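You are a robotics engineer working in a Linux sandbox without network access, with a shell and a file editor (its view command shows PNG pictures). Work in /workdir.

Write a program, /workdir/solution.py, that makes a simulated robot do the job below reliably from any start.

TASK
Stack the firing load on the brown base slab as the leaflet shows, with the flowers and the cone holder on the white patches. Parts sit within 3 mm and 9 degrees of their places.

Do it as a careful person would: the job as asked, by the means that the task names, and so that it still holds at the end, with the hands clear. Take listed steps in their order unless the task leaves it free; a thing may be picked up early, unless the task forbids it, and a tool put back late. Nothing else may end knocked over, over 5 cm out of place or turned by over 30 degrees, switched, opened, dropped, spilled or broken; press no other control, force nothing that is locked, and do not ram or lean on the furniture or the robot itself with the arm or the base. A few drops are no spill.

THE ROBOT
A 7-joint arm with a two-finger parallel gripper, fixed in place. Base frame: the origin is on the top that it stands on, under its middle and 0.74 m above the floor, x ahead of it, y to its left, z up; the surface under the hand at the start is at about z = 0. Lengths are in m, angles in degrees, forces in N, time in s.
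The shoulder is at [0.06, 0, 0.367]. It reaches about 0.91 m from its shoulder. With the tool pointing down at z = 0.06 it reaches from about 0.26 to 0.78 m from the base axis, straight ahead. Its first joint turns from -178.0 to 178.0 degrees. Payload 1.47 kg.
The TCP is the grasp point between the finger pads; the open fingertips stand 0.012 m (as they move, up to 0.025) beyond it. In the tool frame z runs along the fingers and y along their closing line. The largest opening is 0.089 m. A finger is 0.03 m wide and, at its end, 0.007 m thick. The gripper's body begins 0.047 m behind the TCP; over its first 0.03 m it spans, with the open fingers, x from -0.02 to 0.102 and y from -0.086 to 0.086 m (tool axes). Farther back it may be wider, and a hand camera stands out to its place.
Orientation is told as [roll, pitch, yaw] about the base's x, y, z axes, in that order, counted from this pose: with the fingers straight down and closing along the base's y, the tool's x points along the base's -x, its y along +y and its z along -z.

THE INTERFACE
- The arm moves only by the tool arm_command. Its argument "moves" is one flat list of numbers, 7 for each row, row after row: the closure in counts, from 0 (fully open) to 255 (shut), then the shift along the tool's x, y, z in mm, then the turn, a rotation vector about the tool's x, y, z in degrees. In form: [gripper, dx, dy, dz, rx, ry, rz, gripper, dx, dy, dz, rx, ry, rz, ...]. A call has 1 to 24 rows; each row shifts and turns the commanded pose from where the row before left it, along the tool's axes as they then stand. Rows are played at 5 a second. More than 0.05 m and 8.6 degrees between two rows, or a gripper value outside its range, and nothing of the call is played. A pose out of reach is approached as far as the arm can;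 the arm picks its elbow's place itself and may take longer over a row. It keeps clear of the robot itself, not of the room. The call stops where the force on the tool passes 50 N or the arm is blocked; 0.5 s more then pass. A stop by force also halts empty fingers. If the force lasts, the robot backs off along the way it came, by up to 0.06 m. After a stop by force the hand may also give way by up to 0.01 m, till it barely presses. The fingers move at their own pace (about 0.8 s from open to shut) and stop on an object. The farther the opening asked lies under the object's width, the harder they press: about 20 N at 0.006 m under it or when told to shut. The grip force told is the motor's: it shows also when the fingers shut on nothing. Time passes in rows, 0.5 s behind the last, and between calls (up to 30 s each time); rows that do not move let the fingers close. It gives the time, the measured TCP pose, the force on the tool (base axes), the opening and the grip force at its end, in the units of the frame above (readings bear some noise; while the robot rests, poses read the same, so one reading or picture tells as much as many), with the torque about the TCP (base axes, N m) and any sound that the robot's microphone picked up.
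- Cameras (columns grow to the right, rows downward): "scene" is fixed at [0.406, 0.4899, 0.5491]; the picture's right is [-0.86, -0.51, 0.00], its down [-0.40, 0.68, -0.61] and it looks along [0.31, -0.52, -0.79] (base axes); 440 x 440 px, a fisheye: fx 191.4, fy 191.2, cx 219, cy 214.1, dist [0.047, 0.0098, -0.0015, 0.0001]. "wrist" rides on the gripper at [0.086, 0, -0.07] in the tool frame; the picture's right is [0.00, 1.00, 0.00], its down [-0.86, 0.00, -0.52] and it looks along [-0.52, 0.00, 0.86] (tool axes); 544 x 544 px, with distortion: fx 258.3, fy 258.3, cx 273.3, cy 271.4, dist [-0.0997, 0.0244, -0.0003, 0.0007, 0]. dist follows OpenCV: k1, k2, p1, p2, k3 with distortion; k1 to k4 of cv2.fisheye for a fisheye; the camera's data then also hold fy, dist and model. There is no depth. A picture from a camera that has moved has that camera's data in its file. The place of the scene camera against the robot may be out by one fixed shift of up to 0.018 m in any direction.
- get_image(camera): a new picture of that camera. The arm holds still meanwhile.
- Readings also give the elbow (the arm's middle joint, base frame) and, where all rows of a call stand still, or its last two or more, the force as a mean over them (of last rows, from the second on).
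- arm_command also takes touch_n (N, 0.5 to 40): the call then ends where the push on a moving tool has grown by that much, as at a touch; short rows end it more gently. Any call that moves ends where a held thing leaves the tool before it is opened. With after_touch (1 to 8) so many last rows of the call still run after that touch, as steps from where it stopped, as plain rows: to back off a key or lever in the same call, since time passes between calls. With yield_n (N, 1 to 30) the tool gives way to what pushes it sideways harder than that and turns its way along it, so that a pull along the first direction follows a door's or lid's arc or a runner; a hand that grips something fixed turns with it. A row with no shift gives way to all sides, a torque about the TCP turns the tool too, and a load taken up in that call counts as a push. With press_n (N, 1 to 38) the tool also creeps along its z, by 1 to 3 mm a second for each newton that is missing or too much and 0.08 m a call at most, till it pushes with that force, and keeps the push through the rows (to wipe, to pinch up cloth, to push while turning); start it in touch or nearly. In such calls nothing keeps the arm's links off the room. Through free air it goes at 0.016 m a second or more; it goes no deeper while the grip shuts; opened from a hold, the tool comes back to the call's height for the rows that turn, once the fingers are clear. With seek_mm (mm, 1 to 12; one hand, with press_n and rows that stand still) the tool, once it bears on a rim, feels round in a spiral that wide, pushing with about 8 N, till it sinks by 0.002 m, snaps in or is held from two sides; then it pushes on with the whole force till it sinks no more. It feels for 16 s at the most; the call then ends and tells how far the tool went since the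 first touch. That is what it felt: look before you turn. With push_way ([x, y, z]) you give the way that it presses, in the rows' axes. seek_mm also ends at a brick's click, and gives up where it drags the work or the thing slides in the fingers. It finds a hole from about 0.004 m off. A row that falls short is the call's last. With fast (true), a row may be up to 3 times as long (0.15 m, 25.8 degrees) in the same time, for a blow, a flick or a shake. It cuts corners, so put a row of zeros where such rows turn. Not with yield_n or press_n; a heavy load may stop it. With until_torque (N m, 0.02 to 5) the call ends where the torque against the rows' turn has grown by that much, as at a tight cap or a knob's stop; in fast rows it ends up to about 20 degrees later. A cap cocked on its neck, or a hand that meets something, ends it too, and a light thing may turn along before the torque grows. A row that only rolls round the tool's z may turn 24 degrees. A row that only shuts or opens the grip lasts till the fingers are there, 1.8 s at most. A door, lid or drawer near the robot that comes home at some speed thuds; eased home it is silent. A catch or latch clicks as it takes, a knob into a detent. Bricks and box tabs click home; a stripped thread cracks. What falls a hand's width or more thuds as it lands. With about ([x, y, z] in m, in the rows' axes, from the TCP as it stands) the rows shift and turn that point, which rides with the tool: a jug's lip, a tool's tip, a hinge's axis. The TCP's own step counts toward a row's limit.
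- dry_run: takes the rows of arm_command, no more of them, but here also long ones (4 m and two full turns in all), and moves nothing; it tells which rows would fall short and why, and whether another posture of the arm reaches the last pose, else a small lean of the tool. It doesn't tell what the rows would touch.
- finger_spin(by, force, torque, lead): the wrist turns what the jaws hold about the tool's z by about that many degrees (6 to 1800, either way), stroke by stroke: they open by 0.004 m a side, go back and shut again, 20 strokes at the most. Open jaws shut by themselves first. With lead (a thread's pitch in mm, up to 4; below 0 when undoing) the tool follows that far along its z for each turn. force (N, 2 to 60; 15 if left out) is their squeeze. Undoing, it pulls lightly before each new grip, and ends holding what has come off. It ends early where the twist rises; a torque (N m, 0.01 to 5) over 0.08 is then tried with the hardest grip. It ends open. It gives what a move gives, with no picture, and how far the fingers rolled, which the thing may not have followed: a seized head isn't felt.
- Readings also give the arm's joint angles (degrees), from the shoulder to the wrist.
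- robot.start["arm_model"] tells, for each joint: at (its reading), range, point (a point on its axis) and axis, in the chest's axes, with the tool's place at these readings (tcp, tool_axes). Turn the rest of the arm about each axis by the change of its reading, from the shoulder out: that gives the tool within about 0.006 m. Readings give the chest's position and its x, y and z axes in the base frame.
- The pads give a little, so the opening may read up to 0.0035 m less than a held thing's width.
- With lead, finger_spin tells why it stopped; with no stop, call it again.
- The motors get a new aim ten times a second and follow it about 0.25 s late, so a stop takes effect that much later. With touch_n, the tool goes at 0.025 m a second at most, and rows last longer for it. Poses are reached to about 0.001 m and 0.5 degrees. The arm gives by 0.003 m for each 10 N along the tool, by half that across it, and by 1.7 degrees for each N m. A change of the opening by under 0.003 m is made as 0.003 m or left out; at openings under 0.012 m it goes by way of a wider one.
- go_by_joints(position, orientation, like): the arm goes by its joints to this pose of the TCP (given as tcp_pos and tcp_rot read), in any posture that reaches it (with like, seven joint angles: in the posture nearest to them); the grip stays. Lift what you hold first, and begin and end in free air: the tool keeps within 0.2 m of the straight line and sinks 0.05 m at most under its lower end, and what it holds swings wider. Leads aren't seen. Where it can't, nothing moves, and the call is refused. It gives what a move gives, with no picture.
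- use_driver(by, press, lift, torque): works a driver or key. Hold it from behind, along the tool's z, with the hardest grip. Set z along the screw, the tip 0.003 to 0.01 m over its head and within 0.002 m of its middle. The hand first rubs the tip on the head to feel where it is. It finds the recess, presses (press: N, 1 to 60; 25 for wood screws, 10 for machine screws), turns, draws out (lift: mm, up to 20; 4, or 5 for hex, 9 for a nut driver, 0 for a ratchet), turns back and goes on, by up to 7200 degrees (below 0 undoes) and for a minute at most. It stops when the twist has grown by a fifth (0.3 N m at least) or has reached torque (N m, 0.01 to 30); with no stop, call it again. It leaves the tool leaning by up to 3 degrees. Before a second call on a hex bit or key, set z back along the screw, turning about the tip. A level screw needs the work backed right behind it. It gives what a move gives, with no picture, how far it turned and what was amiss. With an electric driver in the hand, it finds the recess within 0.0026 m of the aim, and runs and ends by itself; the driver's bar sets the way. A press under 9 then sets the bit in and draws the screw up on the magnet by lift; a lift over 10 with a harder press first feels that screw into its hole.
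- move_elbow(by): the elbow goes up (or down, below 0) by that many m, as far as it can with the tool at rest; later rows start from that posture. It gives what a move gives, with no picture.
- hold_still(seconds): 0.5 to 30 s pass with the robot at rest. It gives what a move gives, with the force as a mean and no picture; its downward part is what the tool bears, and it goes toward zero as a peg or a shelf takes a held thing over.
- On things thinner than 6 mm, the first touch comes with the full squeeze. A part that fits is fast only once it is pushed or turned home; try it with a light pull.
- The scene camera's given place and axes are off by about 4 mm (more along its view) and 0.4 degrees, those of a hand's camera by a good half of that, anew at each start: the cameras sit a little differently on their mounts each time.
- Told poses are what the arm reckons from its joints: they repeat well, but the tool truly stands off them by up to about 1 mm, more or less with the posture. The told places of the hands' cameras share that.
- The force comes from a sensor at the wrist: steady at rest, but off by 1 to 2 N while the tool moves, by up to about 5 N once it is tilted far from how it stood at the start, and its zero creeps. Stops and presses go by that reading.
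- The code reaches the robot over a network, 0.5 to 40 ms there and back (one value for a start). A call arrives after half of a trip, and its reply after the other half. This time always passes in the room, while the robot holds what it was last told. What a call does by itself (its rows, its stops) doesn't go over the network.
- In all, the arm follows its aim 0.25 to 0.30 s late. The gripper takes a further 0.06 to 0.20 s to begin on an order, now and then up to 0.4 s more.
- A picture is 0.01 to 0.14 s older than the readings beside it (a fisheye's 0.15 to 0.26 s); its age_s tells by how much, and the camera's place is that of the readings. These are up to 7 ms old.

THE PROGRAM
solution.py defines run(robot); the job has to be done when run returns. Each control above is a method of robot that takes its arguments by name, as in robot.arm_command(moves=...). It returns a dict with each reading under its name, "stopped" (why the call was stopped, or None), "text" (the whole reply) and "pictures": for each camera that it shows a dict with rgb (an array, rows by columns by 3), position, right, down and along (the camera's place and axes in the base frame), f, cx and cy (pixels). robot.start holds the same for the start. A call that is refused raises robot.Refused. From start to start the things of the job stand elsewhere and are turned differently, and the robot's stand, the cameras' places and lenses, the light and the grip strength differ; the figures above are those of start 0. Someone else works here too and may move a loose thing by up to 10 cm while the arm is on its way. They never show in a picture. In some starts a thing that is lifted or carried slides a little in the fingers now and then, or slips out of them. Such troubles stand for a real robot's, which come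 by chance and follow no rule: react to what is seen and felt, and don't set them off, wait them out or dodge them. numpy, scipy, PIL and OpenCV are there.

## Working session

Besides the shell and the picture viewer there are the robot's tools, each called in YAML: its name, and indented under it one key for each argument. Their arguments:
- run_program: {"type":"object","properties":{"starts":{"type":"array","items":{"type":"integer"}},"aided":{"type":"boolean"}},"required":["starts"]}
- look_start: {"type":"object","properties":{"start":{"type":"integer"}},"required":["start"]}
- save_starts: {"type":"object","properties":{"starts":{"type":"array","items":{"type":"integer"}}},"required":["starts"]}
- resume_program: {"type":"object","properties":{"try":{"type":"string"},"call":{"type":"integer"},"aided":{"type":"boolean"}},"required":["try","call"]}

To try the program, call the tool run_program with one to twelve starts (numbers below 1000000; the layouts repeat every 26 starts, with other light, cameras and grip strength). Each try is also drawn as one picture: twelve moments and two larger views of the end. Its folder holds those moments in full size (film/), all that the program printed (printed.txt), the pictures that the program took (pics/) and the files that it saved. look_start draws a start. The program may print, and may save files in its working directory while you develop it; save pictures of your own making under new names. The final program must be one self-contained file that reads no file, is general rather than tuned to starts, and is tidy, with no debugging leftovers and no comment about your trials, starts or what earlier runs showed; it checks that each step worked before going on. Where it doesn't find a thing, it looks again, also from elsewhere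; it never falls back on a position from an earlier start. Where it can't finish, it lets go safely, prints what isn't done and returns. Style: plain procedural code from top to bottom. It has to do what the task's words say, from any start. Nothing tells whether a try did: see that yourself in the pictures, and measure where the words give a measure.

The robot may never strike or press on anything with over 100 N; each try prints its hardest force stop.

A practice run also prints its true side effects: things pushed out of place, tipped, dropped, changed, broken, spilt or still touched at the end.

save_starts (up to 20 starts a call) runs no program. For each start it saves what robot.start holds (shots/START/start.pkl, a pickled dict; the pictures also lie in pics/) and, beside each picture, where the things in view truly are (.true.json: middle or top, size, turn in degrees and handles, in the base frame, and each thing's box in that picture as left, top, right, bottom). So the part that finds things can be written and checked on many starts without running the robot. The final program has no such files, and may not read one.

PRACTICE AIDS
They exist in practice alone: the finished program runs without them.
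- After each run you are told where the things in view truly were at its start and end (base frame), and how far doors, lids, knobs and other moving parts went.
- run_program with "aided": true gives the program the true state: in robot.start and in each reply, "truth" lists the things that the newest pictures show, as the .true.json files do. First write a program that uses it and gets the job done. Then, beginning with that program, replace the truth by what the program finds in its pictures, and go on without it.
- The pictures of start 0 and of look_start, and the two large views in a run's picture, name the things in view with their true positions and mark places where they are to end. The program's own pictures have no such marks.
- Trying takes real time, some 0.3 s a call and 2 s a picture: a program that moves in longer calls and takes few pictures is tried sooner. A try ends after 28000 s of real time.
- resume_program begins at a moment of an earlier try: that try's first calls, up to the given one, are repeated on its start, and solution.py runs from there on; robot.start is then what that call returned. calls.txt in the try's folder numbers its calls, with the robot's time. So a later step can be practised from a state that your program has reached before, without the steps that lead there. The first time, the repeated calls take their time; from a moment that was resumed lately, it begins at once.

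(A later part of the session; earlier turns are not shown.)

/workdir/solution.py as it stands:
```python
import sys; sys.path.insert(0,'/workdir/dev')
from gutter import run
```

```bash
cd /workdir/dev; cat p2_vision.py
```

```text
# ------------------------------------------------------------------ pictures

# Each colour runs from its shaded to its lit tone, on a scale where the mat is (100, 100, 100).
PALETTE = {
    'unseen': ((12, 12, 12), (38, 37, 37)),
    'grey': ((56, 54, 52), (122, 122, 122)),
    'white': ((142, 135, 128), (255, 258, 260)),
    'clay': ((76, 63, 43), (220, 200, 163)),
    'table': ((92, 74, 55), (190, 169, 146)),
    'wood': ((75, 55, 35), (160, 125, 92)),
    'brown': ((85, 57, 38), (160, 117, 85)),
    'red': ((55, 24, 17), (160, 90, 71)),
    'pink': ((30, 17, 16), (150, 117, 118)),
    'olive': ((40, 32, 12), (165, 145, 90)),
    'purple': ((14, 10, 18), (120, 105, 146)),
    'green': ((47, 57, 39), (161, 211, 178)),
    'blue': ((46, 52, 60), (151, 189, 243)),
}
LABEL = {name: index for index, name in enumerate(PALETTE)}
IN_SHADE = np.array([[seen in {'white': ('grey', 'table'), 'clay': ('table', 'wood'), 'brown': ('wood',)}.get(name, ())
                      for seen in PALETTE] for name in PALETTE])
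HAND_ROW = 450


def tones(rgb):
    """Two hues and the lightness, each scaled by its usual scatter."""
    mix = np.array([[50, 0, 2], [-50, 40, 2], [0, -40, 2]], np.float32)
    return np.log(np.asarray(rgb, np.float32) + 6) @ mix


def label_colours(rgb):
    seen = tones(cv2.GaussianBlur(rgb, (0, 0), 0.8))
    distances = []
    for shaded, lit in tones(list(PALETTE.values())):
        span, offset = lit - shaded, seen - shaded
        offset -= np.clip(offset @ (span / (span @ span)), 0, 1)[..., None] * span
        distances.append(np.einsum('ijk,ijk->ij', offset, offset))
    labels = np.argmin(distances, 0).astype(np.uint8)
    labels[HAND_ROW:] = labels[[0, -1]] = labels[:, [0, -1]] = LABEL['unseen']
    return labels


def project(view, points):
    local = (points - view['pose'][:3, 3]) @ view['pose'][:3, :3]
    depth = np.maximum(local[..., 2], 1)
    x, y = local[..., 0] / depth, local[..., 1] / depth
    k1, k2, p1, p2, k3 = view['dist']
    r2 = np.minimum(x * x + y * y, 4)
    radial = 1 + r2 * (k1 + r2 * (k2 + r2 * k3))
    return np.stack([x * radial + 2 * p1 * x * y + p2 * (r2 + 2 * x * x),
                     y * radial + 2 * p2 * x * y + p1 * (r2 + 2 * y * y)], -1) * view['focal'] + view['centre']


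def corrected(view, mount):
    """The view with the camera's measured mounting error taken out."""
    return dict(view, pose=view['told'] @ nudge(mount))


def make_view(picture, mount, fingers):
    axes = np.array([picture['right'], picture['down'], picture['along']], float).T
    told = frame(1000 * np.array(picture['position']), Rotation.from_matrix(axes).as_matrix())
    view = dict(rgb=np.asarray(picture['rgb'], np.float32), told=told, fingers=fingers, expectant=False, screens=[],
                focal=np.array([picture['f'], picture['fy']]), centre=np.array([picture['cx'], picture['cy']]),
                dist=picture['dist'])
    return corrected(view, mount)


def mat_colours(view, mat):
    """The colours in which a view shows spots all over the mat, above the fingers."""
    pixels = project(view, carry(mat, grid(np.arange(-410, 411, 10), np.arange(-155, 156, 10), [12])))
    return lookup(view['rgb'], pixels[((pixels > 0) & (pixels < (540, 310))).all(1)])


def develop(view, mat, grey):
    """Balance a view's colours on the mat's grey and label its pixels."""
    spots = mat_colours(view, mat) / grey
    spots = spots[np.ptp(np.log(spots + 0.05), axis=1) < 0.08]
    exposure = np.clip(np.median(spots), 0.75, 1.3) if len(spots) > 40 else 1
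    balanced = (view['rgb'] * (100 / exposure / grey)).astype(np.float32)
    view['labels'] = label_colours(balanced)
    for finger in view['fingers']:
        paint(view['labels'], project(view, finger), LABEL['unseen'])
    view['contrast'] = balanced @ np.array([[2, 0, 0.33], [-2, 2, 0.33], [0, -2, 0.33]], np.float32)
    return view


def screened(view, things):
    """The view in which these things may hide others."""
    solids = [(part['faces'], thing['pose']) for thing in things for part in SHAPES[thing['kind']]
              if thing['kind'] in LOAD and not part['flat']]
    return dict(view, screens=[(faces - np.outer(np.hypot(*faces.T[:2]), (0, 0, 0, 2))) @ np.linalg.inv(pose)
                               for faces, pose in solids])


def expectant(view, things):
    """The view for checking on what is expected in it past these things: faint edges count."""
    return dict(screened(view, things), expectant=True)


def pierces(faces, eye, points, within=np.inf):
    """Whether the lines of sight meet a convex piece, within a share of their way to these points."""
    slope = (points - eye) @ faces[:, :3].T + 1e-9
    reach = -(faces[:, :3] @ eye + faces[:, 3]) / slope
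    return np.where(slope < 0, reach, 0).max(-1) < np.where(slope > 0, reach, within).min(-1)


def labels_at(view, points):
    labels = lookup(view['labels'], project(view, points))
    for faces in view['screens']:
        labels[pierces(faces, view['pose'][:3, 3], points, 0.997)] = LABEL['unseen']
    return labels


def votes(views, points, *colours):
    """The share of the views that show these points in one of the colours."""
    labels = np.array([labels_at(view, points) for view in views])
    ayes = sum((labels == LABEL[colour]).sum(0) for colour in colours)
    return ayes / np.maximum((labels != LABEL['unseen']).sum(0), min(2, len(views)))


# ------------------------------------------------------------------ fitting outlines

def outline(shape, pose, view):
    """Points on a thing's outline in a view, each with its direction, colour label, slack and flatness."""
    camera = np.linalg.inv(pose) @ view['pose']
    found = [np.zeros((0, 9))]
    for part in shape:
        local = (part['corners'] - camera[:3, 3]) @ camera[:3, :3]
        sight = local.mean(0) / np.linalg.norm(local.mean(0))
        if not part['colour'] or sight[2] < 0.2 or (local @ sight).min() < 5:
            continue
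        before_face = camera[2, 3] - part['corners'][0, 2] if part['corners'][0, 2] else -camera[2, 3]
        if part['faint'] and not view['expectant'] or part['flat'] and before_face < 10:
            continue
        local = local @ Rotation.align_vectors([[0, 0, 1]], [sight])[0].as_matrix().T
        order = cv2.convexHull((1000 * local[:, :2] / local[:, 2:]).astype(np.float32), returnPoints=False)[:, 0]
        starts = part['corners'][order]
        sides = np.roll(starts, -1, 0) - starts
        lengths = np.linalg.norm(sides, axis=1)
        ends = np.cumsum(lengths)
        count = 24 if part['faint'] else 48
        along = (np.arange(count) + 0.5) * ends[-1] / count
        side = np.searchsorted(ends, along)
        ways = sides[side] / lengths[side, None]
        points = starts[side] + ways * (along - ends[side] + lengths[side])[:, None]
        clear = np.ones(len(points), bool)
        for other in shape:
            if other is not part and other['colour'] == part['colour'] and not other['flat']:
                clear &= ~pierces(other['faces'], camera[:3, 3], points, 0.99 if part['flat'] else np.inf)
        traits = [LABEL[part['colour']], part['slack'], part['flat']]
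        found.append(np.c_[points, ways, np.tile(traits, (count, 1))][clear])
    return np.vstack(found)


def match_outline(shape, pose, view, reach):
    """Seek the picture's edges within reach (mm) of the outline; also count the points in sight."""
    samples = outline(shape, pose, view)
    points = carry(pose, samples[:, :3])
    pixels = project(view, points)
    ways = project(view, points + 0.1 * samples[:, 3:6] @ pose[:3, :3].T) - pixels
    ways /= np.linalg.norm(ways, axis=1, keepdims=True) + 1e-9
    outward = ways[:, ::-1] * (1, -1)
    beyond = lookup(view['labels'], pixels + 3 * outward)
    in_sight = (labels_at(view, points) != LABEL['unseen']) & (beyond != LABEL['unseen'])
    if not in_sight.any():
        return None
    samples, points, pixels, ways, outward = (rows[in_sight] for rows in (samples, points, pixels, ways, outward))
    scale = view['focal'][0] / np.linalg.norm(points - view['pose'][:3, 3], axis=1)
    window = np.clip((reach + 2 * samples[:, 7]) * scale, 1.5, 25)
    steps = np.arange(-np.ceil(window.max()) - 3, np.ceil(window.max()) + 3.1, 0.5)
    lines = pixels[:, None] + steps[:, None] * outward[:, None]
    profile = sum(cv2.remap(view['contrast'], (lines + shift * ways[:, None]).astype(np.float32), None,
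                            cv2.INTER_LINEAR, borderMode=cv2.BORDER_REPLICATE) for shift in (-1, 0, 1)) / 3
    slope = np.linalg.norm(gaussian_filter1d(profile, 1.6, axis=1, order=1), axis=2)
    labels = lookup(view['labels'], lines)
    own = np.maximum(labels == samples[:, 6:7], 0.5 * IN_SHADE[samples[:, 6:7].astype(int), labels])
    inner, outer = np.maximum(own[:, :-12], own[:, 2:-10]), own[:, 12:]
    distinct = np.where(outer < inner, 1, 0.3)
    before, peak, after = slope[:, 5:-7], slope[:, 6:-6], slope[:, 7:-5]
    steps = steps[6:-6]
    merit = (peak * (peak >= before) * (peak > after) * inner * distinct
             * (labels[:, 12:] != LABEL['unseen']) * np.maximum(1 - (steps / window[:, None]) ** 4, 0))
    best = (np.arange(len(samples)), merit.argmax(1))
    offset = steps[best[1]] + 0.25 * (before - after)[best] / np.minimum((before - 2 * peak + after)[best], -1e-6)
    firm = samples[:, 7] == 0
    if view['expectant']:
        hit = merit[best] > 0.8 * inner[best] * distinct[best]
        weight = np.where(firm, 1, 0.25)
        worth = weight * np.maximum(distinct[best], firm)
    else:
        hit = merit[best] > 0.8
        weight = 1 * firm
        worth = weight * inner[best] * np.maximum(distinct[best], samples[:, 8])
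    return dict(points=samples[hit, :3], edges=(pixels + offset[:, None] * outward)[hit], outward=outward[hit],
                spread=(0.35 + (reach / 6 + samples[:, 7]) * scale)[hit], worth=worth[hit],
                weight=weight.sum(), firm=firm.sum())


def misses(match, pose, view):
    offsets = project(view, carry(pose, match['points'])) - match['edges']
    return (offsets * match['outward']).sum(1) / match['spread']


def solve(errors, values, play):
    """Robust Gauss-Newton steps; play is how far each value is expected to lie from zero."""
    free = np.flatnonzero(play)
    for _ in range(3):
        now = errors(values)
        slopes = np.array([errors(values + 0.01 * np.eye(len(values))[i]) - now for i in free]).T / 0.01
        weighted = slopes.T / (1 + now ** 2)
        values[free] -= np.linalg.solve(weighted @ slopes + np.diag(play[free] ** -2.0),
                                        weighted @ now + values[free] / play[free] ** 2)
    return values


def fit(thing, views, play=(20, 20, 0, 0, 0, 20), pivot=None, reaches=(8, 4, 1.5, 1)):
    """The thing moved onto its outline in the views, within play about a pivot.

    Its support is the share of the outline that the pictures bear out.
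    """
    pivot = frame(middle(thing)) if pivot is None else pivot
    shape, held = showing(thing), np.linalg.inv(pivot) @ thing['pose']
    change = np.zeros(6)
    for reach in reaches:
        pairs = [(match_outline(shape, pivot @ nudge(change) @ held, view, reach), view) for view in views]
        pairs = [(match, view) for match, view in pairs if match]
        if not pairs:
            return dict(thing, support=0, in_sight=0, firm=0)

        def errors(values):
            moved = pivot @ nudge(values) @ held
            return np.concatenate([misses(match, moved, view) for match, view in pairs])
        change = solve(errors, change, np.array(play, float))
    borne_out = (abs(errors(change)) < 1.5) * np.concatenate([match['worth'] for match, _ in pairs])
    in_sight, firm = np.sum([(match['weight'], match['firm']) for match, _ in pairs], 0)
    return dict(thing, pose=pivot @ nudge(change) @ held, support=borne_out.sum() / max(in_sight, 12),
                in_sight=in_sight, firm=firm)


def calibrate(slab, views):
    """The camera's mounting error that makes all views agree on the slab."""
    def sights(values):
        return [(slab['pose'] @ nudge(values[6:]), corrected(view, values[:6])) for view in views]

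    def errors(values):
        return np.concatenate([misses(match, *sight) for match, sight in zip(matches, sights(values)) if match])

    values = np.zeros(12)
    for reach in (10, 5, 2, 1):
        matches = [match_outline(SHAPES['slab'], *sight, reach) for sight in sights(values)]
        values = solve(errors, values, np.array([4, 4, 4, 0.5, 0.5, 0.5, 20, 20, 0.3, 0.2, 0.2, 10]))
    return values[:6]


# ------------------------------------------------------------------ finding things

def find_mat(views):
    """The grey mat's pose, or None; which of its long sides faces the leaflet stays open."""
    plane = grid(np.arange(-400, 1200, 10), np.arange(-1100, 1100, 10), [12]).reshape(160, 220, 3)
    casts = np.arange(-0.21, 0.3, 0.07)
    grey, seen = np.zeros((2, 160, 220, len(casts)), np.float32)
    for view in views:
        pixels = project(view, plane)
        colours = lookup(view['rgb'], pixels) + 6
        lightness = colours.mean(-1, keepdims=True) / (view['rgb'][:HAND_ROW].mean() + 6)
        visible = ((pixels > 0) & (pixels < (543, HAND_ROW))).all(-1, keepdims=True) & (lightness > 0.6)
        grey += visible * (abs(np.log(colours[..., :1] / colours[..., 2:]) - casts) < 0.07) * (lightness < 1.6)
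        seen += visible
    greyness = (2 * grey - seen) / np.maximum(seen, 1)
    in_reach = np.linalg.norm(plane, axis=-1) < 750
    best, pose = 0.5, None
    for angle in range(0, 180, 2):
        u, v, _ = abs(grid(np.arange(-500, 501, 10), np.arange(-500, 501, 10), [0]) @ turn('z', angle)).T
        inside, rim = (u < 420) & (v < 165), (u < 445) & (v < 190)
        pattern = (inside / inside.sum() - (rim & ~inside) / (rim & ~inside).sum()).reshape(101, 101)
        score = cv2.filter2D(greyness, -1, pattern, borderType=cv2.BORDER_CONSTANT).max(-1) * in_reach
        if score.max() > best:
            best, pose = score.max(), frame(plane.reshape(-1, 3)[score.argmax()] * (1, 1, 0), turn('z', angle))
    return pose


def mat_grey(views, mat):
    spots = np.vstack([mat_colours(view, mat) for view in views])
    warmth = (spots[:, 0] + 6) / (spots[:, 2] + 6)
    return np.median(spots[warmth < np.median(warmth)], 0)


def find_leaflet(views, mat):
    """The mat with its y toward the leaflet behind one of its long sides, and that leaflet; or None."""
    across, up = np.linspace(-200, 200, 20), np.linspace(10, 287, 15)
    inside, beside = (np.r_[grid([-210 - gap, 210 + gap], [0], up), grid(across, [0], [-gap])] @ LEAFLET_LEAN.T
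                      for gap in (-12, 12))
    places = grid(np.arange(-200, 201, 5), np.arange(180, 211, 10), np.arange(-9, 10, 3))
    mats = mat @ frame(rotation=turn('z', [0, 180]))
    poses = mats[:, None] @ frame(places * (1, 1, 0), turn('z', places[:, 2]))
    score = (votes(views, carry(poses, inside), 'white', 'grey')
             - votes(views, carry(poses, beside), 'white', 'grey')).mean(-1)
    side, place = np.unravel_index(score.argmax(), score.shape)
    if score.max() < 0.2:
        return None
    leaflet = dict(kind='leaflet', pose=poses[side, place])
    return [dict(kind='mat', pose=mats[side]), fit(leaflet, [expectant(view, []) for view in views], reaches=(8, 4))]


# Per family: the turns about the upright that look different, the heights at which its
# colour is sought, and the tilts at which it rests when it has fallen.
LOOKS = {
    'slab': (range(0, 360, 8), [18], []),
    'board': (range(0, 360, 8), [9], []),
    'holder': (range(0, 360, 10), [12], []),
    'prop': ([0], [24, 36, 48], [90]),
    'flower': ([0], [20], [75, 130, 170]),
    'cone': (range(-60, 60, 20), [15, 28], [90]),
}


def footprint_pattern(kind, attitude, cell):
    """A filter that answers to a thing's colour where it covers the ground, and to none around it."""
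    reach = int(np.abs(carry(attitude, corners_of(kind))[:, :2]).max() / cell) + 4
    own, covered = np.zeros((2, 2 * reach + 1, 2 * reach + 1), np.uint8)
    for part in SHAPES[kind]:
        if part['colour']:
            cells = carry(attitude, part['corners'] * (0.9, 0.9, 1))[:, :2] / cell + reach
            paint(own, cells, int(part['colour'] == SHAPES[kind][0]['colour']))
            paint(covered, cells, 1)
    other = cv2.dilate(covered, np.ones((7, 7))) - own
    return own / own.sum() - 0.8 * other / other.sum()


def resting(kind, rotation):
    """The pose with this rotation in which a thing rests on z = 0, its middle over the origin."""
    corners = corners_of(kind)
    shift = -rotation @ (0, 0, corners[:, 2].max() / 2)
    shift[2] = -(corners @ rotation.T)[:, 2].min()
    return frame(shift, rotation)


def guesses(kind, views, mat, known):
    """The poses on or beside the mat in which the views' colours suggest a thing of this kind."""
    cell = 3
    on_mat = grid(np.arange(-300, 331, cell), np.arange(-600, 661, cell), [0])[:, [1, 0, 2]].reshape(211, 421, 3)
    spots = carry(mat, on_mat)
    spots[..., 2] += height_at(ground_map(known), spots)
    if kind == 'board' and known:
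        spots[abs(on_mat[..., 0] - RAILS[0][0]) < 110, 2] = RAILS[0][2]
    colour = SHAPES[kind][0]['colour']
    taken = painted_heights([carry(thing['pose'], part['corners']) for thing in known for part in SHAPES[thing['kind']]
                             if part['colour'] == colour or thing['kind'] == 'robot'])
    vacant = height_at(cv2.dilate(taken, np.ones((3, 3))), spots) == 0
    yaws, levels, tilts = LOOKS[family(kind)]
    ways = [(turn('z', yaws), levels)] + [(turn('z', range(0, 360, 20)) @ turn('x', lean), [14]) for lean in tilts]
    for rotations, levels in ways:
        shares = np.min([votes(views, spots + (0, 0, level), colour) for level in levels], 0) ** 2 * vacant
        attitudes = [resting(kind, rotation) for rotation in rotations]
        scores = np.array([cv2.filter2D(shares, -1, footprint_pattern(kind, attitude, cell)) for attitude in attitudes])
        peaks = scores.max(0)
        for _ in range(14 if family(kind) == 'prop' else 3):
            row, column = np.unravel_index(peaks.argmax(), peaks.shape)
            if peaks[row, column] < 0.12:
                break
            cv2.circle(peaks, (int(column), int(row)), 25 if kind in FLAT else 6, 0, -1)
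            grounds = np.unique(spots[max(row - 4, 0):row + 5, max(column - 4, 0):column + 5, 2])
            for index in np.flatnonzero(scores[:, row, column] >= 0.85 * scores[:, row, column].max()):
                for ground in grounds:
                    yield dict(kind=kind, pose=frame((*spots[row, column, :2], ground), mat[:3, :3]) @ attitudes[index])
    if family(kind) == 'cone':
        yield from (dict(kind=kind, pose=mat @ frame(socket), sunk=RACK_DEPTH) for socket in RACK)


def upright(thing):
    return tilt(thing['pose']) < (60 if thing['kind'] == 'board' else 20)


def is_round(thing):
    """Whether a thing is the same from all sides, as it stands."""
    return family(thing['kind']) in ROUND and upright(thing)


def likelihood(thing):
    """How well a fitted thing is borne out, counting that most things stand level and upright."""
    return thing['support'] + (0.1 if tilt(thing['pose']) < 0.01 else 0)


def overlap(thing, other):
    gap = middle(thing) - middle(other)
    if thing['kind'] == other['kind'] == 'board':
        return np.hypot(*gap[:2]) < 100 and abs(gap[2]) < 20
    return not {thing['kind'], other['kind']} & set(FLAT) and np.hypot(*gap[:2]) < 21 and abs(gap[2]) < 40


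def could_be_there(prop, views, length=32):
    """Whether every view shows clay, or nothing, along this much of a prop's axis from its tip."""
    points = carry(prop['pose'], grid([0], [0], corners_of(prop['kind'])[:, 2].max() - np.arange(6, length, 4)))
    labels = np.array([lookup(view['labels'], project(view, points)) for view in views])
    return np.isin(labels, [LABEL[name] for name in ('clay', 'table', 'wood', 'unseen')]).mean(1).min() > 0.5


def find_on_board(kind, board, views, known):
    """A list of the likeliest prop astray on a board, from which only faint edges set it off."""
    def merit(prop):
        return prop['support'] * min(prop['in_sight'] / 100, 1)

    views = [expectant(view, known) for view in views]
    attitudes = [np.eye(4)] + [resting(kind, rotation) for rotation in turn('z', range(0, 360, 20)) @ turn('x', 90)]
    spots = board['pose'] @ frame(grid(np.arange(-70, 71, 10), np.arange(-55, 56, 10), [9]))
    props = [dict(kind=kind, pose=spot @ attitude) for spot in spots for attitude in attitudes]
    for _ in range(2):
        props = [prop for prop in props
                 if could_be_there(prop, views, 68) and not any(overlap(prop, other) for other in known)]
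        best = sorted((fit(prop, views, play=(10, 10, 0, 0, 0, 20), reaches=(6, 3, 1.5, 1)) for prop in props),
                      key=merit, reverse=True)[:30]
        props = [dict(prop, pose=prop['pose'] @ frame((0, 0, shift)))
                 for prop in best for shift in ([0] if upright(prop) else range(-8, 9, 2))]
    return [prop for prop in best[:1] if merit(prop) > 0.58]


def grounded(thing, ground):
    """The thing on the ground under its middle, if it is a small one that stands."""
    if thing['kind'] in FLAT or not upright(thing):
        return thing
    level = height_at(ground, middle(thing) + ring(6, 0)).max()
    return dict(thing, pose=raised(thing['pose'], level - thing['pose'][2, 3]))


def sightings_of(kind, views, mat, known):
    """Fitted guesses at things of a kind; what has fallen may slope, and a board may rest at any height."""
    level, ground = list(guesses(kind, views, mat, known)), ground_map(known)
    fallen = [guess for guess in level if not upright(guess)]
    if kind == 'board':
        fallen = [guess for height in range(20, 190, 20) for guess in guesses(kind, views, raised(mat, height), [])]
    fallen = [fit(guess, views, play=(20, 20, 20, 15, 15, 20), reaches=(20, 20, 15, 10, 5, 2.5)) for guess in fallen]
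    for reaches in ((10, 5), (5, 2.5)):
        level = [grounded(fit(guess, views, play=(10, 10, 0, 0, 0, 20), reaches=reaches), ground) for guess in level]
    return level + [thing for thing in fallen if thing['support'] > (0.7 if kind in FLOWERS else 0.6)]


def find_things(kinds, views, mat, known, near=None):
    """The likeliest things of these kinds, one for each entry, apart from the known ones and maybe near a pose."""
    kinds, found = list(kinds), []
    boards = [thing for thing in known if thing['kind'] == 'board' and 'base' in thing]
    views = [screened(view, boards) for view in views]
    for group in (['slab'], ['board'], sorted(set(LOAD) - {'board'})):
        sightings = [thing for kind in group if kind in kinds
                     for thing in sightings_of(kind, views, mat, known + found)
                     if near is None or distance(thing['pose'], near) < 160]
        for thing in sorted(sightings, key=likelihood, reverse=True):
            if (thing['kind'] in kinds and likelihood(thing) > (0.5 if family(thing['kind']) == 'prop' else 0.4)
                    and not any(overlap(thing, other) for other in known + found)):
                kinds.remove(thing['kind'])
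                found.append(thing)
    for kind in kinds:
        if boards and family(kind) == 'prop':
            found += find_on_board(kind, boards[0], views, known + found)
    return found
```

```bash
cd /workdir/dev; sleep 150; cat /tmp/plan_a.txt | cut -c1-220 | tail -70
```

```text
0 19 45s 
2 19 39s board: 7 p36 q4 41 > 2 p36 q4 130 | short prop ASIDE: 0 p-30 q4 156 > 0 p-30 q4 103 | short prop ASIDE: 0 p60 q4 144 > 0 p-30 q4 107
4 19 35s short prop ASIDE: 4 p-24 q4 158 > 0 p-24 q4 113 | short prop ASIDE: 0 p48 q4 148 > 0 p-42 q4 82
```

```bash
cd /workdir; pkill -f t_plan_v; cat /tmp/plan_a.txt | cut -c1-220; cp dev/main.py solution.py; cp dev/main.py dev/main_v055.py; python -c "import ast;ast.parse(open('solution.py').read())"; python -m pyflakes solution.py 2>&1 | head; grep -n "open(\|pickle\|truth" solution.py; wc -l solution.py
```

```text
0 19 45s 
2 19 39s board: 7 p36 q4 41 > 2 p36 q4 130 | short prop ASIDE: 0 p-30 q4 156 > 0 p-30 q4 103 | short prop ASIDE: 0 p60 q4 144 > 0 p-30 q4 107
4 19 35s short prop ASIDE: 4 p-24 q4 158 > 0 p-24 q4 113 | short prop ASIDE: 0 p48 q4 148 > 0 p-42 q4 82
python3.13: No module named pyflakes
1559 solution.py
```

run_program:
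  starts: [7020,7021,7022,7023,7024,7025,7026,7027,7028,7029,7030,7031]
  aided: false

```text
start 7020: the program ran to its end; ended at 732 s after 458 calls; force stops 0; side effects: none; picture: runs/055_start7020/film.png
truly, at the start (base frame, m): kiln base slab middle [0.562, -0.016, 0.026], turned -43.0 degrees; tall kiln prop middle [0.482, -0.117, 0.056], turned -102.0 degrees; tall kiln prop middle [0.348, 0.187, 0.056], turned 81.0 degrees; tall kiln prop middle [0.295, 0.234, 0.056], turned -99.0 degrees; kiln shelf board middle [0.791, -0.1, 0.029], turned 135.0 degrees; short kiln prop middle [0.282, 0.081, 0.047], turned -109.0 degrees; short kiln prop middle [0.387, 0.404, 0.047], turned -93.0 degrees; short kiln prop middle [0.259, 0.141, 0.047], turned -28.0 degrees; kiln shelf board middle [0.674, -0.217, 0.029], turned 135.0 degrees; unfired rose middle [0.389, 0.227, 0.03], turned 135.0 degrees; unfired dahlia middle [0.308, 0.326, 0.028], turned 4.0 degrees; unfired peony middle [0.577, 0.199, 0.03], turned -107.0 degrees; cone holder middle [0.633, 0.096, 0.02], turned 135.0 degrees; green firing cone middle [0.408, 0.324, 0.041], turned 135.0 degrees; white firing cone middle [0.507, 0.225, 0.041], turned 135.0 degrees; blue firing cone middle [0.458, 0.274, 0.041], turned 135.0 degrees
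truly, at the end (base frame, m): kiln base slab middle [0.562, -0.016, 0.026], turned -43.0 degrees; tall kiln prop middle [0.478, -0.001, 0.074], turned 75.0 degrees; kiln shelf board middle [0.561, -0.015, 0.166], turned -43.0 degrees; short kiln prop middle [0.596, 0.021, 0.144], turned 79.0 degrees; short kiln prop middle [0.477, -0.001, 0.144], turned 157.0 degrees; kiln shelf board middle [0.562, -0.016, 0.105], turned -43.0 degrees; unfired rose middle [0.622, -0.034, 0.048], turned -7.0 degrees; unfired dahlia middle [0.536, 0.034, 0.125], turned -15.0 degrees; cone holder middle [0.534, -0.047, 0.038], turned -43.0 degrees; blue firing cone middle [0.555, -0.067, 0.063], turned -42.0 degrees; kiln ware board middle [0.555, 0.018, 0.012], turned 135.0 degrees; firing load leaflet middle [0.373, -0.206, 0.133], turned 135.0 degrees

start 7021: the program ran to its end; ended at 953 s after 600 calls; force stops 0; side effects: none; picture: runs/055_start7021/film.png
truly, at the start (base frame, m): kiln base slab middle [0.512, -0.17, 0.026], turned 65.0 degrees; tall kiln prop middle [0.603, 0.112, 0.056], turned 15.0 degrees; tall kiln prop middle [0.783, -0.044, 0.056], turned 140.0 degrees; tall kiln prop middle [0.709, 0.126, 0.056], turned -143.0 degrees; kiln shelf board middle [0.395, -0.437, 0.029], turned 45.0 degrees; short kiln prop middle [0.684, -0.194, 0.047], turned -36.0 degrees; short kiln prop middle [0.665, 0.021, 0.047], turned 45.0 degrees; short kiln prop middle [0.691, 0.06, 0.047], turned -160.0 degrees; kiln shelf board middle [0.278, -0.32, 0.029], turned 45.0 degrees; unfired rose middle [0.722, -0.035, 0.03], turned 45.0 degrees; unfired dahlia middle [0.823, 0.051, 0.028], turned -91.0 degrees; unfired peony middle [0.661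, -0.095, 0.03], turned 45.0 degrees; cone holder middle [0.59, -0.279, 0.02], turned 45.0 degrees; white firing cone middle [0.72, -0.154, 0.041], turned 45.0 degrees; firing load leaflet middle [0.311, 0.0, 0.133], turned 45.0 degrees
truly, at the end (base frame, m): kiln base slab middle [0.512, -0.17, 0.026], turned 65.0 degrees; tall kiln prop middle [0.525, -0.255, 0.074], turned 47.0 degrees; kiln shelf board middle [0.512, -0.17, 0.166], turned 65.0 degrees; short kiln prop middle [0.525, -0.255, 0.144], turned 33.0 degrees; short kiln prop middle [0.467, -0.149, 0.144], turned 51.0 degrees; kiln shelf board middle [0.512, -0.17, 0.105], turned 65.0 degrees; unfired rose middle [0.511, -0.109, 0.048], turned -7.0 degrees; unfired peony middle [0.52, -0.113, 0.127], turned 56.0 degrees; cone holder middle [0.55, -0.188, 0.038], turned 66.0 degrees; blue firing cone middle [0.561, -0.161, 0.063], turned 65.0 degrees; kiln ware board middle [0.513, -0.201, 0.012], turned 45.0 degrees; firing load leaflet middle [0.311, 0.0, 0.133], turned 45.0 degrees
Setback: the rose slipped out of the fingers

start 7022: the program ran to its end; ended at 2033 s after 1078 calls; force stops 0; side effects: none; picture: runs/055_start7022/film.png
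truly, at the start (base frame, m): kiln base slab middle [0.628, -0.076, 0.026], turned 142.0 degrees; tall kiln prop middle [0.509, -0.128, 0.056], turned 27.0 degrees; tall kiln prop middle [0.441, 0.303, 0.056], turned 140.0 degrees; tall kiln prop middle [0.293, 0.175, 0.056], turned -116.0 degrees; kiln shelf board middle [0.855, -0.172, 0.029], turned 135.0 degrees; short kiln prop middle [0.263, -0.002, 0.013], turned -50.0 degrees; short kiln prop middle [0.348, 0.089, 0.047], turned -2.0 degrees; short kiln prop middle [0.389, 0.144, 0.047], turned -120.0 degrees; kiln shelf board middle [0.738, -0.288, 0.029], turned 135.0 degrees; unfired rose middle [0.442, 0.174, 0.03], turned -135.0 degrees; unfired dahlia middle [0.381, 0.223, 0.028], turned -80.0 degrees; unfired peony middle [0.516, 0.133, 0.03], turned -131.0 degrees; cone holder middle [0.643, 0.088, 0.02], turned 159.0 degrees; green firing cone middle [0.477, 0.255, 0.041], turned 135.0 degrees; white firing cone middle [0.575, 0.155, 0.041], turned 135.0 degrees; blue firing cone middle [0.526, 0.205, 0.041], turned 135.0 degrees
truly, at the end (base frame, m): kiln base slab middle [0.628, -0.076, 0.026], turned 142.0 degrees; tall kiln prop middle [0.597, -0.116, 0.074], turned 36.0 degrees; tall kiln prop middle [0.601, 0.005, 0.074], turned -140.0 degrees; kiln shelf board middle [0.629, -0.077, 0.105], turned 142.0 degrees; short kiln prop middle [0.304, -0.056, 0.012], turned -41.0 degrees; short kiln prop middle [0.714, -0.084, 0.144], turned 33.0 degrees; short kiln prop middle [0.597, -0.116, 0.144], turned -115.0 degrees; kiln shelf board middle [0.738, -0.288, 0.029], turned 135.0 degrees; unfired rose middle [0.568, -0.065, 0.048], turned -51.0 degrees; unfired dahlia middle [0.661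, -0.123, 0.125], turned -101.0 degrees; unfired peony middle [0.575, -0.058, 0.127], turned -112.0 degrees; kiln ware board middle [0.621, -0.052, 0.012], turned 135.0 degrees; firing load leaflet middle [0.418, -0.258, 0.133], turned 137.0 degrees
Setback: the short prop slipped out of the fingers
Setback: the short prop slipped out of the fingers
Setback: the short prop slipped out of the fingers
Setback: the short prop cannot be picked up
Setback: the short prop cannot be picked up
Setback: the short prop cannot be picked up
Setback: the short prop cannot be picked up
Setback: the short prop cannot be picked up
Setback: the short prop cannot be picked up
Setback: the short prop cannot be picked up
Setback: the short prop cannot be picked up
Setback: the short prop cannot be picked up
Setback: the short prop cannot be picked up
Setback: the short prop cannot be picked up
Setback: the short prop cannot be picked up
Setback: no short prop is to be seen
Not done: the short prop is not in its place on the board.
Not done: the board is not in its place on the board.

start 7023: the program ran to its end; ended at 743 s after 500 calls; force stops 0; side effects: none; picture: runs/055_start7023/film.png
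truly, at the start (base frame, m): kiln base slab middle [0.612, -0.067, 0.026], turned 135.0 degrees; tall kiln prop middle [0.644, -0.215, 0.056], turned 89.0 degrees; tall kiln prop middle [0.35, 0.046, 0.056], turned 135.0 degrees; tall kiln prop middle [0.322, 0.099, 0.056], turned 94.0 degrees; kiln shelf board middle [0.861, -0.171, 0.029], turned 135.0 degrees; short kiln prop middle [0.564, -0.209, 0.047], turned 122.0 degrees; short kiln prop middle [0.431, 0.126, 0.047], turned -163.0 degrees; short kiln prop middle [0.37, 0.149, 0.047], turned 160.0 degrees; kiln shelf board middle [0.745, -0.288, 0.029], turned 135.0 degrees; unfired rose middle [0.454, 0.318, 0.03], turned 139.0 degrees; unfired dahlia middle [0.476, 0.18, 0.028], turned -39.0 degrees; unfired peony middle [0.259, 0.219, 0.021], turned 93.0 degrees; cone holder middle [0.69, 0.043, 0.02], turned -158.0 degrees; green firing cone middle [0.479, 0.253, 0.041], turned 135.0 degrees; white firing cone middle [0.578, 0.154, 0.041], turned 135.0 degrees; blue firing cone middle [0.529, 0.204, 0.041], turned 135.0 degrees
truly, at the end (base frame, m): kiln base slab middle [0.612, -0.067, 0.026], turned 135.0 degrees; tall kiln prop middle [0.696, -0.085, 0.074], turned 136.0 degrees; tall kiln prop middle [0.595, 0.017, 0.074], turned 52.0 degrees; kiln shelf board middle [0.612, -0.067, 0.105], turned 135.0 degrees; short kiln prop middle [0.595, 0.017, 0.144], turned 149.0 degrees; short kiln prop middle [0.697, -0.085, 0.144], turned -126.0 degrees; short kiln prop middle [0.577, -0.103, 0.144], turned 162.0 degrees; kiln shelf board middle [0.612, -0.067, 0.166], turned 135.0 degrees; unfired rose middle [0.553, -0.047, 0.048], turned 123.0 degrees; unfired peony middle [0.56, -0.042,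 0.127], turned -81.0 degrees; cone holder middle [0.642, -0.037, 0.038], turned 135.0 degrees; blue firing cone middle [0.621, -0.017, 0.063], turned 135.0 degrees; kiln ware board middle [0.626, -0.053, 0.012], turned 135.0 degrees; firing load leaflet middle [0.425, -0.258, 0.133], turned 133.0 degrees

start 7024: the program ran to its end; ended at 951 s after 625 calls; force stops 0; side effects: none; picture: runs/055_start7024/film.png
truly, at the start (base frame, m): kiln base slab middle [0.448, -0.341, 0.026], turned 91.0 degrees; tall kiln prop middle [0.569, -0.195, 0.056], turned 166.0 degrees; tall kiln prop middle [0.384, -0.036, 0.056], turned 171.0 degrees; tall kiln prop middle [0.317, 0.063, 0.056], turned 22.0 degrees; kiln shelf board middle [0.556, -0.589, 0.029], turned 91.0 degrees; short kiln prop middle [0.255, -0.074, 0.012], turned 92.0 degrees; short kiln prop middle [0.494, 0.061, 0.047], turned 179.0 degrees; short kiln prop middle [0.455, 0.051, 0.047], turned -3.0 degrees; kiln shelf board middle [0.391, -0.592, 0.029], turned 91.0 degrees; unfired rose middle [0.455, -0.045, 0.03], turned -94.0 degrees; unfired dahlia middle [0.571, 0.042, 0.028], turned -111.0 degrees; unfired peony middle [0.322, -0.4, 0.03], turned 174.0 degrees; cone holder middle [0.569, -0.431, 0.02], turned 60.0 degrees; white firing cone middle [0.577, -0.158, 0.041], turned 91.0 degrees; firing load leaflet middle [0.179, -0.345, 0.133], turned 91.0 degrees; kiln ware board middle [0.468, -0.34, 0.012], turned 91.0 degrees
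truly, at the end (base frame, m): kiln base slab middle [0.448, -0.341, 0.026], turned 91.0 degrees; tall kiln prop middle [0.398, -0.342, 0.074], turned 166.0 degrees; tall kiln prop middle [0.497, -0.412, 0.074], turned 166.0 degrees; kiln shelf board middle [0.448, -0.342, 0.105], turned 91.0 degrees; short kiln prop middle [0.398, -0.342, 0.144], turned -109.0 degrees; short kiln prop middle [0.497, -0.412, 0.144], turned 35.0 degrees; kiln shelf board middle [0.448, -0.341, 0.166], turned 91.0 degrees; unfired rose middle [0.419, -0.287, 0.048], turned -95.0 degrees; unfired peony middle [0.429, -0.288, 0.127], turned -166.0 degrees; cone holder middle [0.491, -0.34, 0.038], turned 91.0 degrees; blue firing cone middle [0.489, -0.311, 0.063], turned 91.0 degrees; kiln ware board middle [0.468, -0.34, 0.012], turned 91.0 degrees; firing load leaflet middle [0.179, -0.345, 0.133], turned 91.0 degrees
Setback: the holder slipped out of the fingers
Setback: the tall prop slipped out of the fingers

start 7025: the program ran to its end; ended at 739 s after 503 calls; force stops 0; side effects: none; picture: runs/055_start7025/film.png
truly, at the start (base frame, m): kiln base slab middle [0.54, 0.008, 0.026], turned 134.0 degrees; tall kiln prop middle [0.352, 0.157, 0.056], turned 3.0 degrees; tall kiln prop middle [0.183, 0.206, 0.056], turned 120.0 degrees; tall kiln prop middle [0.221, 0.187, 0.056], turned 134.0 degrees; kiln shelf board middle [0.787, -0.1, 0.029], turned 134.0 degrees; short kiln prop middle [0.206, 0.091, 0.012], turned 135.0 degrees; short kiln prop middle [0.306, 0.206, 0.047], turned 65.0 degrees; short kiln prop middle [0.275, 0.239, 0.047], turned 134.0 degrees; kiln shelf board middle [0.669, -0.215, 0.029], turned 134.0 degrees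; unfired rose middle [0.392, 0.234, 0.03], turned 134.0 degrees; unfired dahlia middle [0.357, 0.374, 0.028], turned 159.0 degrees; unfired peony middle [0.428, -0.038, 0.03], turned -32.0 degrees; cone holder middle [0.667, 0.057, 0.02], turned 168.0 degrees; green firing cone middle [0.413, 0.331, 0.041], turned 134.0 degrees; white firing cone middle [0.51, 0.23, 0.041], turned 134.0 degrees; blue firing cone middle [0.462, 0.28, 0.041], turned 134.0 degrees
truly, at the end (base frame, m): kiln base slab middle [0.54, 0.008, 0.026], turned 134.0 degrees; tall kiln prop middle [0.504, -0.027, 0.074], turned -5.0 degrees; kiln shelf board middle [0.54, 0.008, 0.166], turned 134.0 degrees; short kiln prop middle [0.624, -0.011, 0.144], turned 76.0 degrees; short kiln prop middle [0.504, -0.026, 0.144], turned 129.0 degrees; kiln shelf board middle [0.54, 0.008, 0.105], turned 134.0 degrees; unfired rose middle [0.481, 0.03, 0.048], turned -172.0 degrees; cone holder middle [0.571, 0.037, 0.038], turned 134.0 degrees; white firing cone middle [0.57, 0.037, 0.063], turned 134.0 degrees; blue firing cone middle [0.55, 0.058, 0.063], turned 134.0 degrees; kiln ware board middle [0.554, 0.022, 0.012], turned 134.0 degrees; firing load leaflet middle [0.362, -0.199, 0.133], turned 134.0 degrees

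start 7026: the program ran to its end; ended at 854 s after 514 calls; force stops 0; side effects: none; picture: runs/055_start7026/film.png
truly, at the start (base frame, m): kiln base slab middle [0.593, -0.042, 0.026], turned -58.0 degrees; tall kiln prop middle [0.438, -0.075, 0.056], turned -60.0 degrees; tall kiln prop middle [0.491, 0.294, 0.056], turned -136.0 degrees; tall kiln prop middle [0.372, 0.266, 0.056], turned -163.0 degrees; kiln shelf board middle [0.861, -0.171, 0.029], turned 135.0 degrees; short kiln prop middle [0.709, -0.143, 0.047], turned -137.0 degrees; short kiln prop middle [0.331, 0.112, 0.047], turned -15.0 degrees; short kiln prop middle [0.414, 0.3, 0.047], turned 156.0 degrees; kiln shelf board middle [0.745, -0.288, 0.029], turned 135.0 degrees; unfired rose middle [0.475, 0.177, 0.03], turned 31.0 degrees; unfired dahlia middle [0.298, 0.193, 0.028], turned 9.0 degrees; unfired peony middle [0.431, 0.059, 0.03], turned -19.0 degrees; cone holder middle [0.717, -0.001, 0.02], turned -46.0 degrees; green firing cone middle [0.479, 0.253, 0.041], turned 135.0 degrees; white firing cone middle [0.578, 0.154, 0.041], turned 135.0 degrees; blue firing cone middle [0.529, 0.204, 0.041], turned 135.0 degrees
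truly, at the end (base frame, m): kiln base slab middle [0.593, -0.042, 0.026], turned -58.0 degrees; tall kiln prop middle [0.514, -0.006, 0.074], turned 78.0 degrees; kiln shelf board middle [0.592, -0.042, 0.105], turned -58.0 degrees; short kiln prop middle [0.515, -0.006, 0.144], turned 176.0 degrees; short kiln prop middle [0.635, -0.016, 0.144], turned -48.0 degrees; kiln shelf board middle [0.592, -0.043, 0.166], turned -58.0 degrees; unfired rose middle [0.644, -0.073, 0.048], turned -139.0 degrees; unfired dahlia middle [0.579, 0.014, 0.125], turned -179.0 degrees; unfired peony middle [0.635, -0.079, 0.127], turned 153.0 degrees; cone holder middle [0.557, -0.065, 0.038], turned -57.0 degrees; blue firing cone middle [0.572, -0.089, 0.063], turned -57.0 degrees; kiln ware board middle [0.626, -0.053, 0.012], turned 135.0 degrees; firing load leaflet middle [0.477, -0.315, 0.133], turned 132.0 degrees
Setback: the rose is not where it was seen

start 7027: the program ran to its end; ended at 858 s after 547 calls; force stops 0; side effects: none; picture: runs/055_start7027/film.png
truly, at the start (base frame, m): kiln base slab middle [0.61, -0.065, 0.026], turned 135.0 degrees; tall kiln prop middle [0.638, 0.137, 0.056], turned 156.0 degrees; tall kiln prop middle [0.269, 0.147, 0.056], turned -41.0 degrees; tall kiln prop middle [0.344, 0.138, 0.056], turned 44.0 degrees; kiln shelf board middle [0.86, -0.169, 0.029], turned 135.0 degrees; short kiln prop middle [0.547, 0.237, 0.047], turned 150.0 degrees; short kiln prop middle [0.33, 0.05, 0.047], turned 10.0 degrees; short kiln prop middle [0.336, 0.217, 0.047], turned 79.0 degrees; kiln shelf board middle [0.744, -0.285, 0.029], turned 135.0 degrees; unfired rose middle [0.458, 0.158, 0.03], turned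 135.0 degrees; unfired dahlia middle [0.426, 0.301, 0.028], turned -137.0 degrees; unfired peony middle [0.563, -0.192, 0.03], turned 38.0 degrees; cone holder middle [0.75, -0.027, 0.02], turned 151.0 degrees; green firing cone middle [0.477, 0.255, 0.041], turned 135.0 degrees; white firing cone middle [0.577, 0.156, 0.041], turned 135.0 degrees; blue firing cone middle [0.527, 0.205, 0.041], turned 135.0 degrees
truly, at the end (base frame, m): kiln base slab middle [0.61, -0.065, 0.026], turned 135.0 degrees; tall kiln prop middle [0.575, -0.101, 0.074], turned 156.0 degrees; kiln shelf board middle [0.611, -0.065, 0.105], turned 135.0 degrees; short kiln prop middle [0.695, -0.083, 0.144], turned -114.0 degrees; short kiln prop middle [0.576, -0.101, 0.144], turned -155.0 degrees; kiln shelf board middle [0.611, -0.065, 0.166], turned 135.0 degrees; unfired rose middle [0.553, -0.046, 0.048], turned 110.0 degrees; unfired dahlia middle [0.637, -0.117, 0.125], turned -147.0 degrees; unfired peony middle [0.561, -0.04, 0.127], turned 5.0 degrees; cone holder middle [0.641, -0.036, 0.038], turned 135.0 degrees; blue firing cone middle [0.62, -0.016, 0.063], turned 135.0 degrees; kiln ware board middle [0.624, -0.051, 0.012], turned 135.0 degrees; firing load leaflet middle [0.405, -0.244, 0.133], turned 132.0 degrees
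Setback: the short prop slipped out of the fingers

start 7028: the program ran to its end; ended at 791 s after 513 calls; force stops 0; side effects: none; picture: runs/055_start7028/film.png
truly, at the start (base frame, m): kiln base slab middle [0.48, 0.385, 0.026], turned 180.0 degrees; tall kiln prop middle [0.255, 0.48, 0.056], turned 67.0 degrees; tall kiln prop middle [0.084, 0.302, 0.056], turned -36.0 degrees; tall kiln prop middle [0.209, 0.422, 0.056], turned 90.0 degrees; kiln shelf board middle [0.73, 0.488, 0.029], turned 180.0 degrees; short kiln prop middle [0.606, 0.469, 0.047], turned 20.0 degrees; short kiln prop middle [0.194, 0.309, 0.047], turned -23.0 degrees; short kiln prop middle [0.203, 0.261, 0.047], turned 32.0 degrees; kiln shelf board middle [0.73, 0.323, 0.029], turned 180.0 degrees; unfired rose middle [0.086, 0.545, 0.03], turned 26.0 degrees; unfired dahlia middle [0.082, 0.43, 0.028], turned -131.0 degrees; unfired peony middle [0.328, 0.46, 0.03], turned -34.0 degrees; cone holder middle [0.48, 0.515, 0.02], turned -180.0 degrees; white firing cone middle [0.3, 0.518, 0.041], turned 180.0 degrees; firing load leaflet middle [0.516, 0.113, 0.133], turned 179.0 degrees; kiln ware board middle [0.48, 0.405, 0.012], turned 180.0 degrees
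truly, at the end (base frame, m): kiln base slab middle [0.48, 0.385, 0.026], turned 180.0 degrees; kiln shelf board middle [0.48, 0.386, 0.105], turned -180.0 degrees; short kiln prop middle [0.481, 0.336, 0.144], turned 19.0 degrees; short kiln prop middle [0.553, 0.433, 0.144], turned -15.0 degrees; kiln shelf board middle [0.48, 0.386, 0.166], turned -180.0 degrees; unfired peony middle [0.427, 0.368, 0.127], turned -37.0 degrees; cone holder middle [0.481, 0.427, 0.038], turned -179.0 degrees; blue firing cone middle [0.452, 0.426, 0.063], turned 180.0 degrees; kiln ware board middle [0.48, 0.405, 0.012], turned 180.0 degrees; firing load leaflet middle [0.516, 0.113, 0.133], turned 179.0 degrees

start 7029: the program ran to its end; ended at 746 s after 477 calls; force stops 0; side effects: none; picture: runs/055_start7029/film.png
truly, at the start (base frame, m): kiln base slab middle [0.43, -0.421, 0.026], turned 90.0 degrees; tall kiln prop middle [0.601, -0.226, 0.056], turned -66.0 degrees; tall kiln prop middle [0.326, -0.028, 0.056], turned -125.0 degrees; tall kiln prop middle [0.36, -0.112, 0.056], turned -96.0 degrees; kiln shelf board middle [0.533, -0.671, 0.029], turned 90.0 degrees; short kiln prop middle [0.299, -0.317, 0.047], turned -95.0 degrees; short kiln prop middle [0.601, -0.151, 0.047], turned -111.0 degrees; short kiln prop middle [0.392, -0.052, 0.047], turned -99.0 degrees; kiln shelf board middle [0.368, -0.671, 0.029], turned 90.0 degrees; unfired rose middle [0.606, -0.029, 0.03], turned 90.0 degrees; unfired dahlia middle [0.464, -0.081, 0.028], turned 114.0 degrees; unfired peony middle [0.516, -0.002, 0.03], turned -45.0 degrees; cone holder middle [0.559, -0.501, 0.02], turned -47.0 degrees; green firing cone middle [0.563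, -0.101, 0.041], turned 90.0 degrees; white firing cone middle [0.563, -0.241, 0.041], turned 90.0 degrees; blue firing cone middle [0.563, -0.171, 0.041], turned 90.0 degrees
truly, at the end (base frame, m): kiln base slab middle [0.43, -0.421, 0.026], turned 90.0 degrees; kiln shelf board middle [0.43, -0.421, 0.105], turned 90.0 degrees; short kiln prop middle [0.38, -0.421, 0.144], turned 82.0 degrees; short kiln prop middle [0.477, -0.493, 0.144], turned -55.0 degrees; kiln shelf board middle [0.43, -0.422, 0.166], turned 90.0 degrees; unfired rose middle [0.403, -0.366, 0.048], turned 79.0 degrees; cone holder middle [0.472, -0.422, 0.038], turned 90.0 degrees; blue firing cone middle [0.471, -0.393, 0.063], turned 90.0 degrees; kiln ware board middle [0.45, -0.421, 0.012], turned 90.0 degrees; firing load leaflet middle [0.17, -0.43, 0.133], turned 90.0 degrees

start 7030: the program ran to its end; ended at 928 s after 578 calls; force stops 0; side effects: none; picture: runs/055_start7030/film.png
truly, at the start (base frame, m): kiln base slab middle [0.612, -0.067, 0.026], turned 135.0 degrees; tall kiln prop middle [0.428, -0.035, 0.056], turned 0.0 degrees; tall kiln prop middle [0.278, 0.165, 0.056], turned -4.0 degrees; tall kiln prop middle [0.319, 0.132, 0.056], turned 48.0 degrees; kiln shelf board middle [0.861, -0.171, 0.029], turned 135.0 degrees; short kiln prop middle [0.489, 0.004, 0.047], turned 172.0 degrees; short kiln prop middle [0.407, 0.221, 0.047], turned -123.0 degrees; short kiln prop middle [0.412, 0.294, 0.047], turned -100.0 degrees; kiln shelf board middle [0.745, -0.288, 0.029], turned 135.0 degrees; unfired rose middle [0.46, 0.157, 0.03], turned 135.0 degrees; unfired dahlia middle [0.374, 0.176, 0.028], turned 38.0 degrees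; unfired peony middle [0.628, 0.124, 0.03], turned -43.0 degrees; cone holder middle [0.722, -0.008, 0.02], turned -13.0 degrees; green firing cone middle [0.479, 0.253, 0.041], turned 135.0 degrees; white firing cone middle [0.578, 0.154, 0.041], turned 135.0 degrees; blue firing cone middle [0.529, 0.204, 0.041], turned 135.0 degrees
truly, at the end (base frame, m): kiln base slab middle [0.612, -0.067, 0.026], turned 135.0 degrees; tall kiln prop middle [0.576, -0.102, 0.074], turned -11.0 degrees; kiln shelf board middle [0.612, -0.067, 0.105], turned 135.0 degrees; short kiln prop middle [0.696, -0.085, 0.144], turned -58.0 degrees; short kiln prop middle [0.576, -0.102, 0.144], turned 56.0 degrees; kiln shelf board middle [0.611, -0.067, 0.166], turned 135.0 degrees; unfired rose middle [0.552, -0.046, 0.048], turned 143.0 degrees; unfired dahlia middle [0.637, -0.118, 0.125], turned -5.0 degrees; unfired peony middle [0.561, -0.041, 0.127], turned -31.0 degrees; cone holder middle [0.641, -0.036, 0.038], turned 136.0 degrees; blue firing cone middle [0.62, -0.017, 0.063], turned 136.0 degrees; kiln ware board middle [0.626, -0.053, 0.012], turned 135.0 degrees; firing load leaflet middle [0.464, -0.292, 0.133], turned 134.0 degrees
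Setback: the rose is not where it was seen
Setback: the tall prop slipped out of the fingers

start 7031: the program ran to its end; ended at 778 s after 491 calls; force stops 0; side effects: none; picture: runs/055_start7031/film.png
truly, at the start (base frame, m): kiln base slab middle [0.458, 0.45, 0.026], turned -176.0 degrees; tall kiln prop middle [0.277, 0.344, 0.056], turned -58.0 degrees; tall kiln prop middle [0.102, 0.391, 0.056], turned -8.0 degrees; tall kiln prop middle [0.04, 0.541, 0.056], turned 125.0 degrees; kiln shelf board middle [0.68, 0.538, 0.029], turned 180.0 degrees; short kiln prop middle [0.359, 0.578, 0.047], turned -170.0 degrees; short kiln prop middle [0.093, 0.603, 0.047], turned -93.0 degrees; short kiln prop middle [0.059, 0.375, 0.047], turned -81.0 degrees; kiln shelf board middle [0.68, 0.373, 0.029], turned 180.0 degrees; unfired rose middle [0.163, 0.366, 0.03], turned 72.0 degrees; unfired dahlia middle [0.08, 0.485, 0.028], turned 180.0 degrees; unfired peony middle [0.279, 0.461, 0.03], turned -5.0 degrees; cone holder middle [0.43, 0.565, 0.02], turned -180.0 degrees; green firing cone middle [0.11, 0.568, 0.041], turned 180.0 degrees; white firing cone middle [0.25, 0.568, 0.041], turned 180.0 degrees; blue firing cone middle [0.18, 0.568, 0.041], turned 180.0 degrees
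truly, at the end (base frame, m): kiln base slab middle [0.458, 0.45, 0.026], turned -176.0 degrees; kiln shelf board middle [0.459, 0.45, 0.105], turned -176.0 degrees; short kiln prop middle [0.462, 0.4, 0.144], turned -137.0 degrees; short kiln prop middle [0.527, 0.502, 0.144], turned 6.0 degrees; kiln shelf board middle [0.458, 0.45, 0.166], turned -176.0 degrees; unfired rose middle [0.407, 0.418, 0.048], turned 35.0 degrees; unfired peony middle [0.406, 0.43, 0.127], turned 47.0 degrees; cone holder middle [0.456, 0.492, 0.038], turned -176.0 degrees; blue firing cone middle [0.427, 0.49, 0.063], turned -176.0 degrees; kiln ware board middle [0.43, 0.455, 0.012], turned 180.0 degrees; firing load leaflet middle [0.526, 0.163, 0.133], turned 177.0 degrees
Setback: the rose is not where it was seen
```

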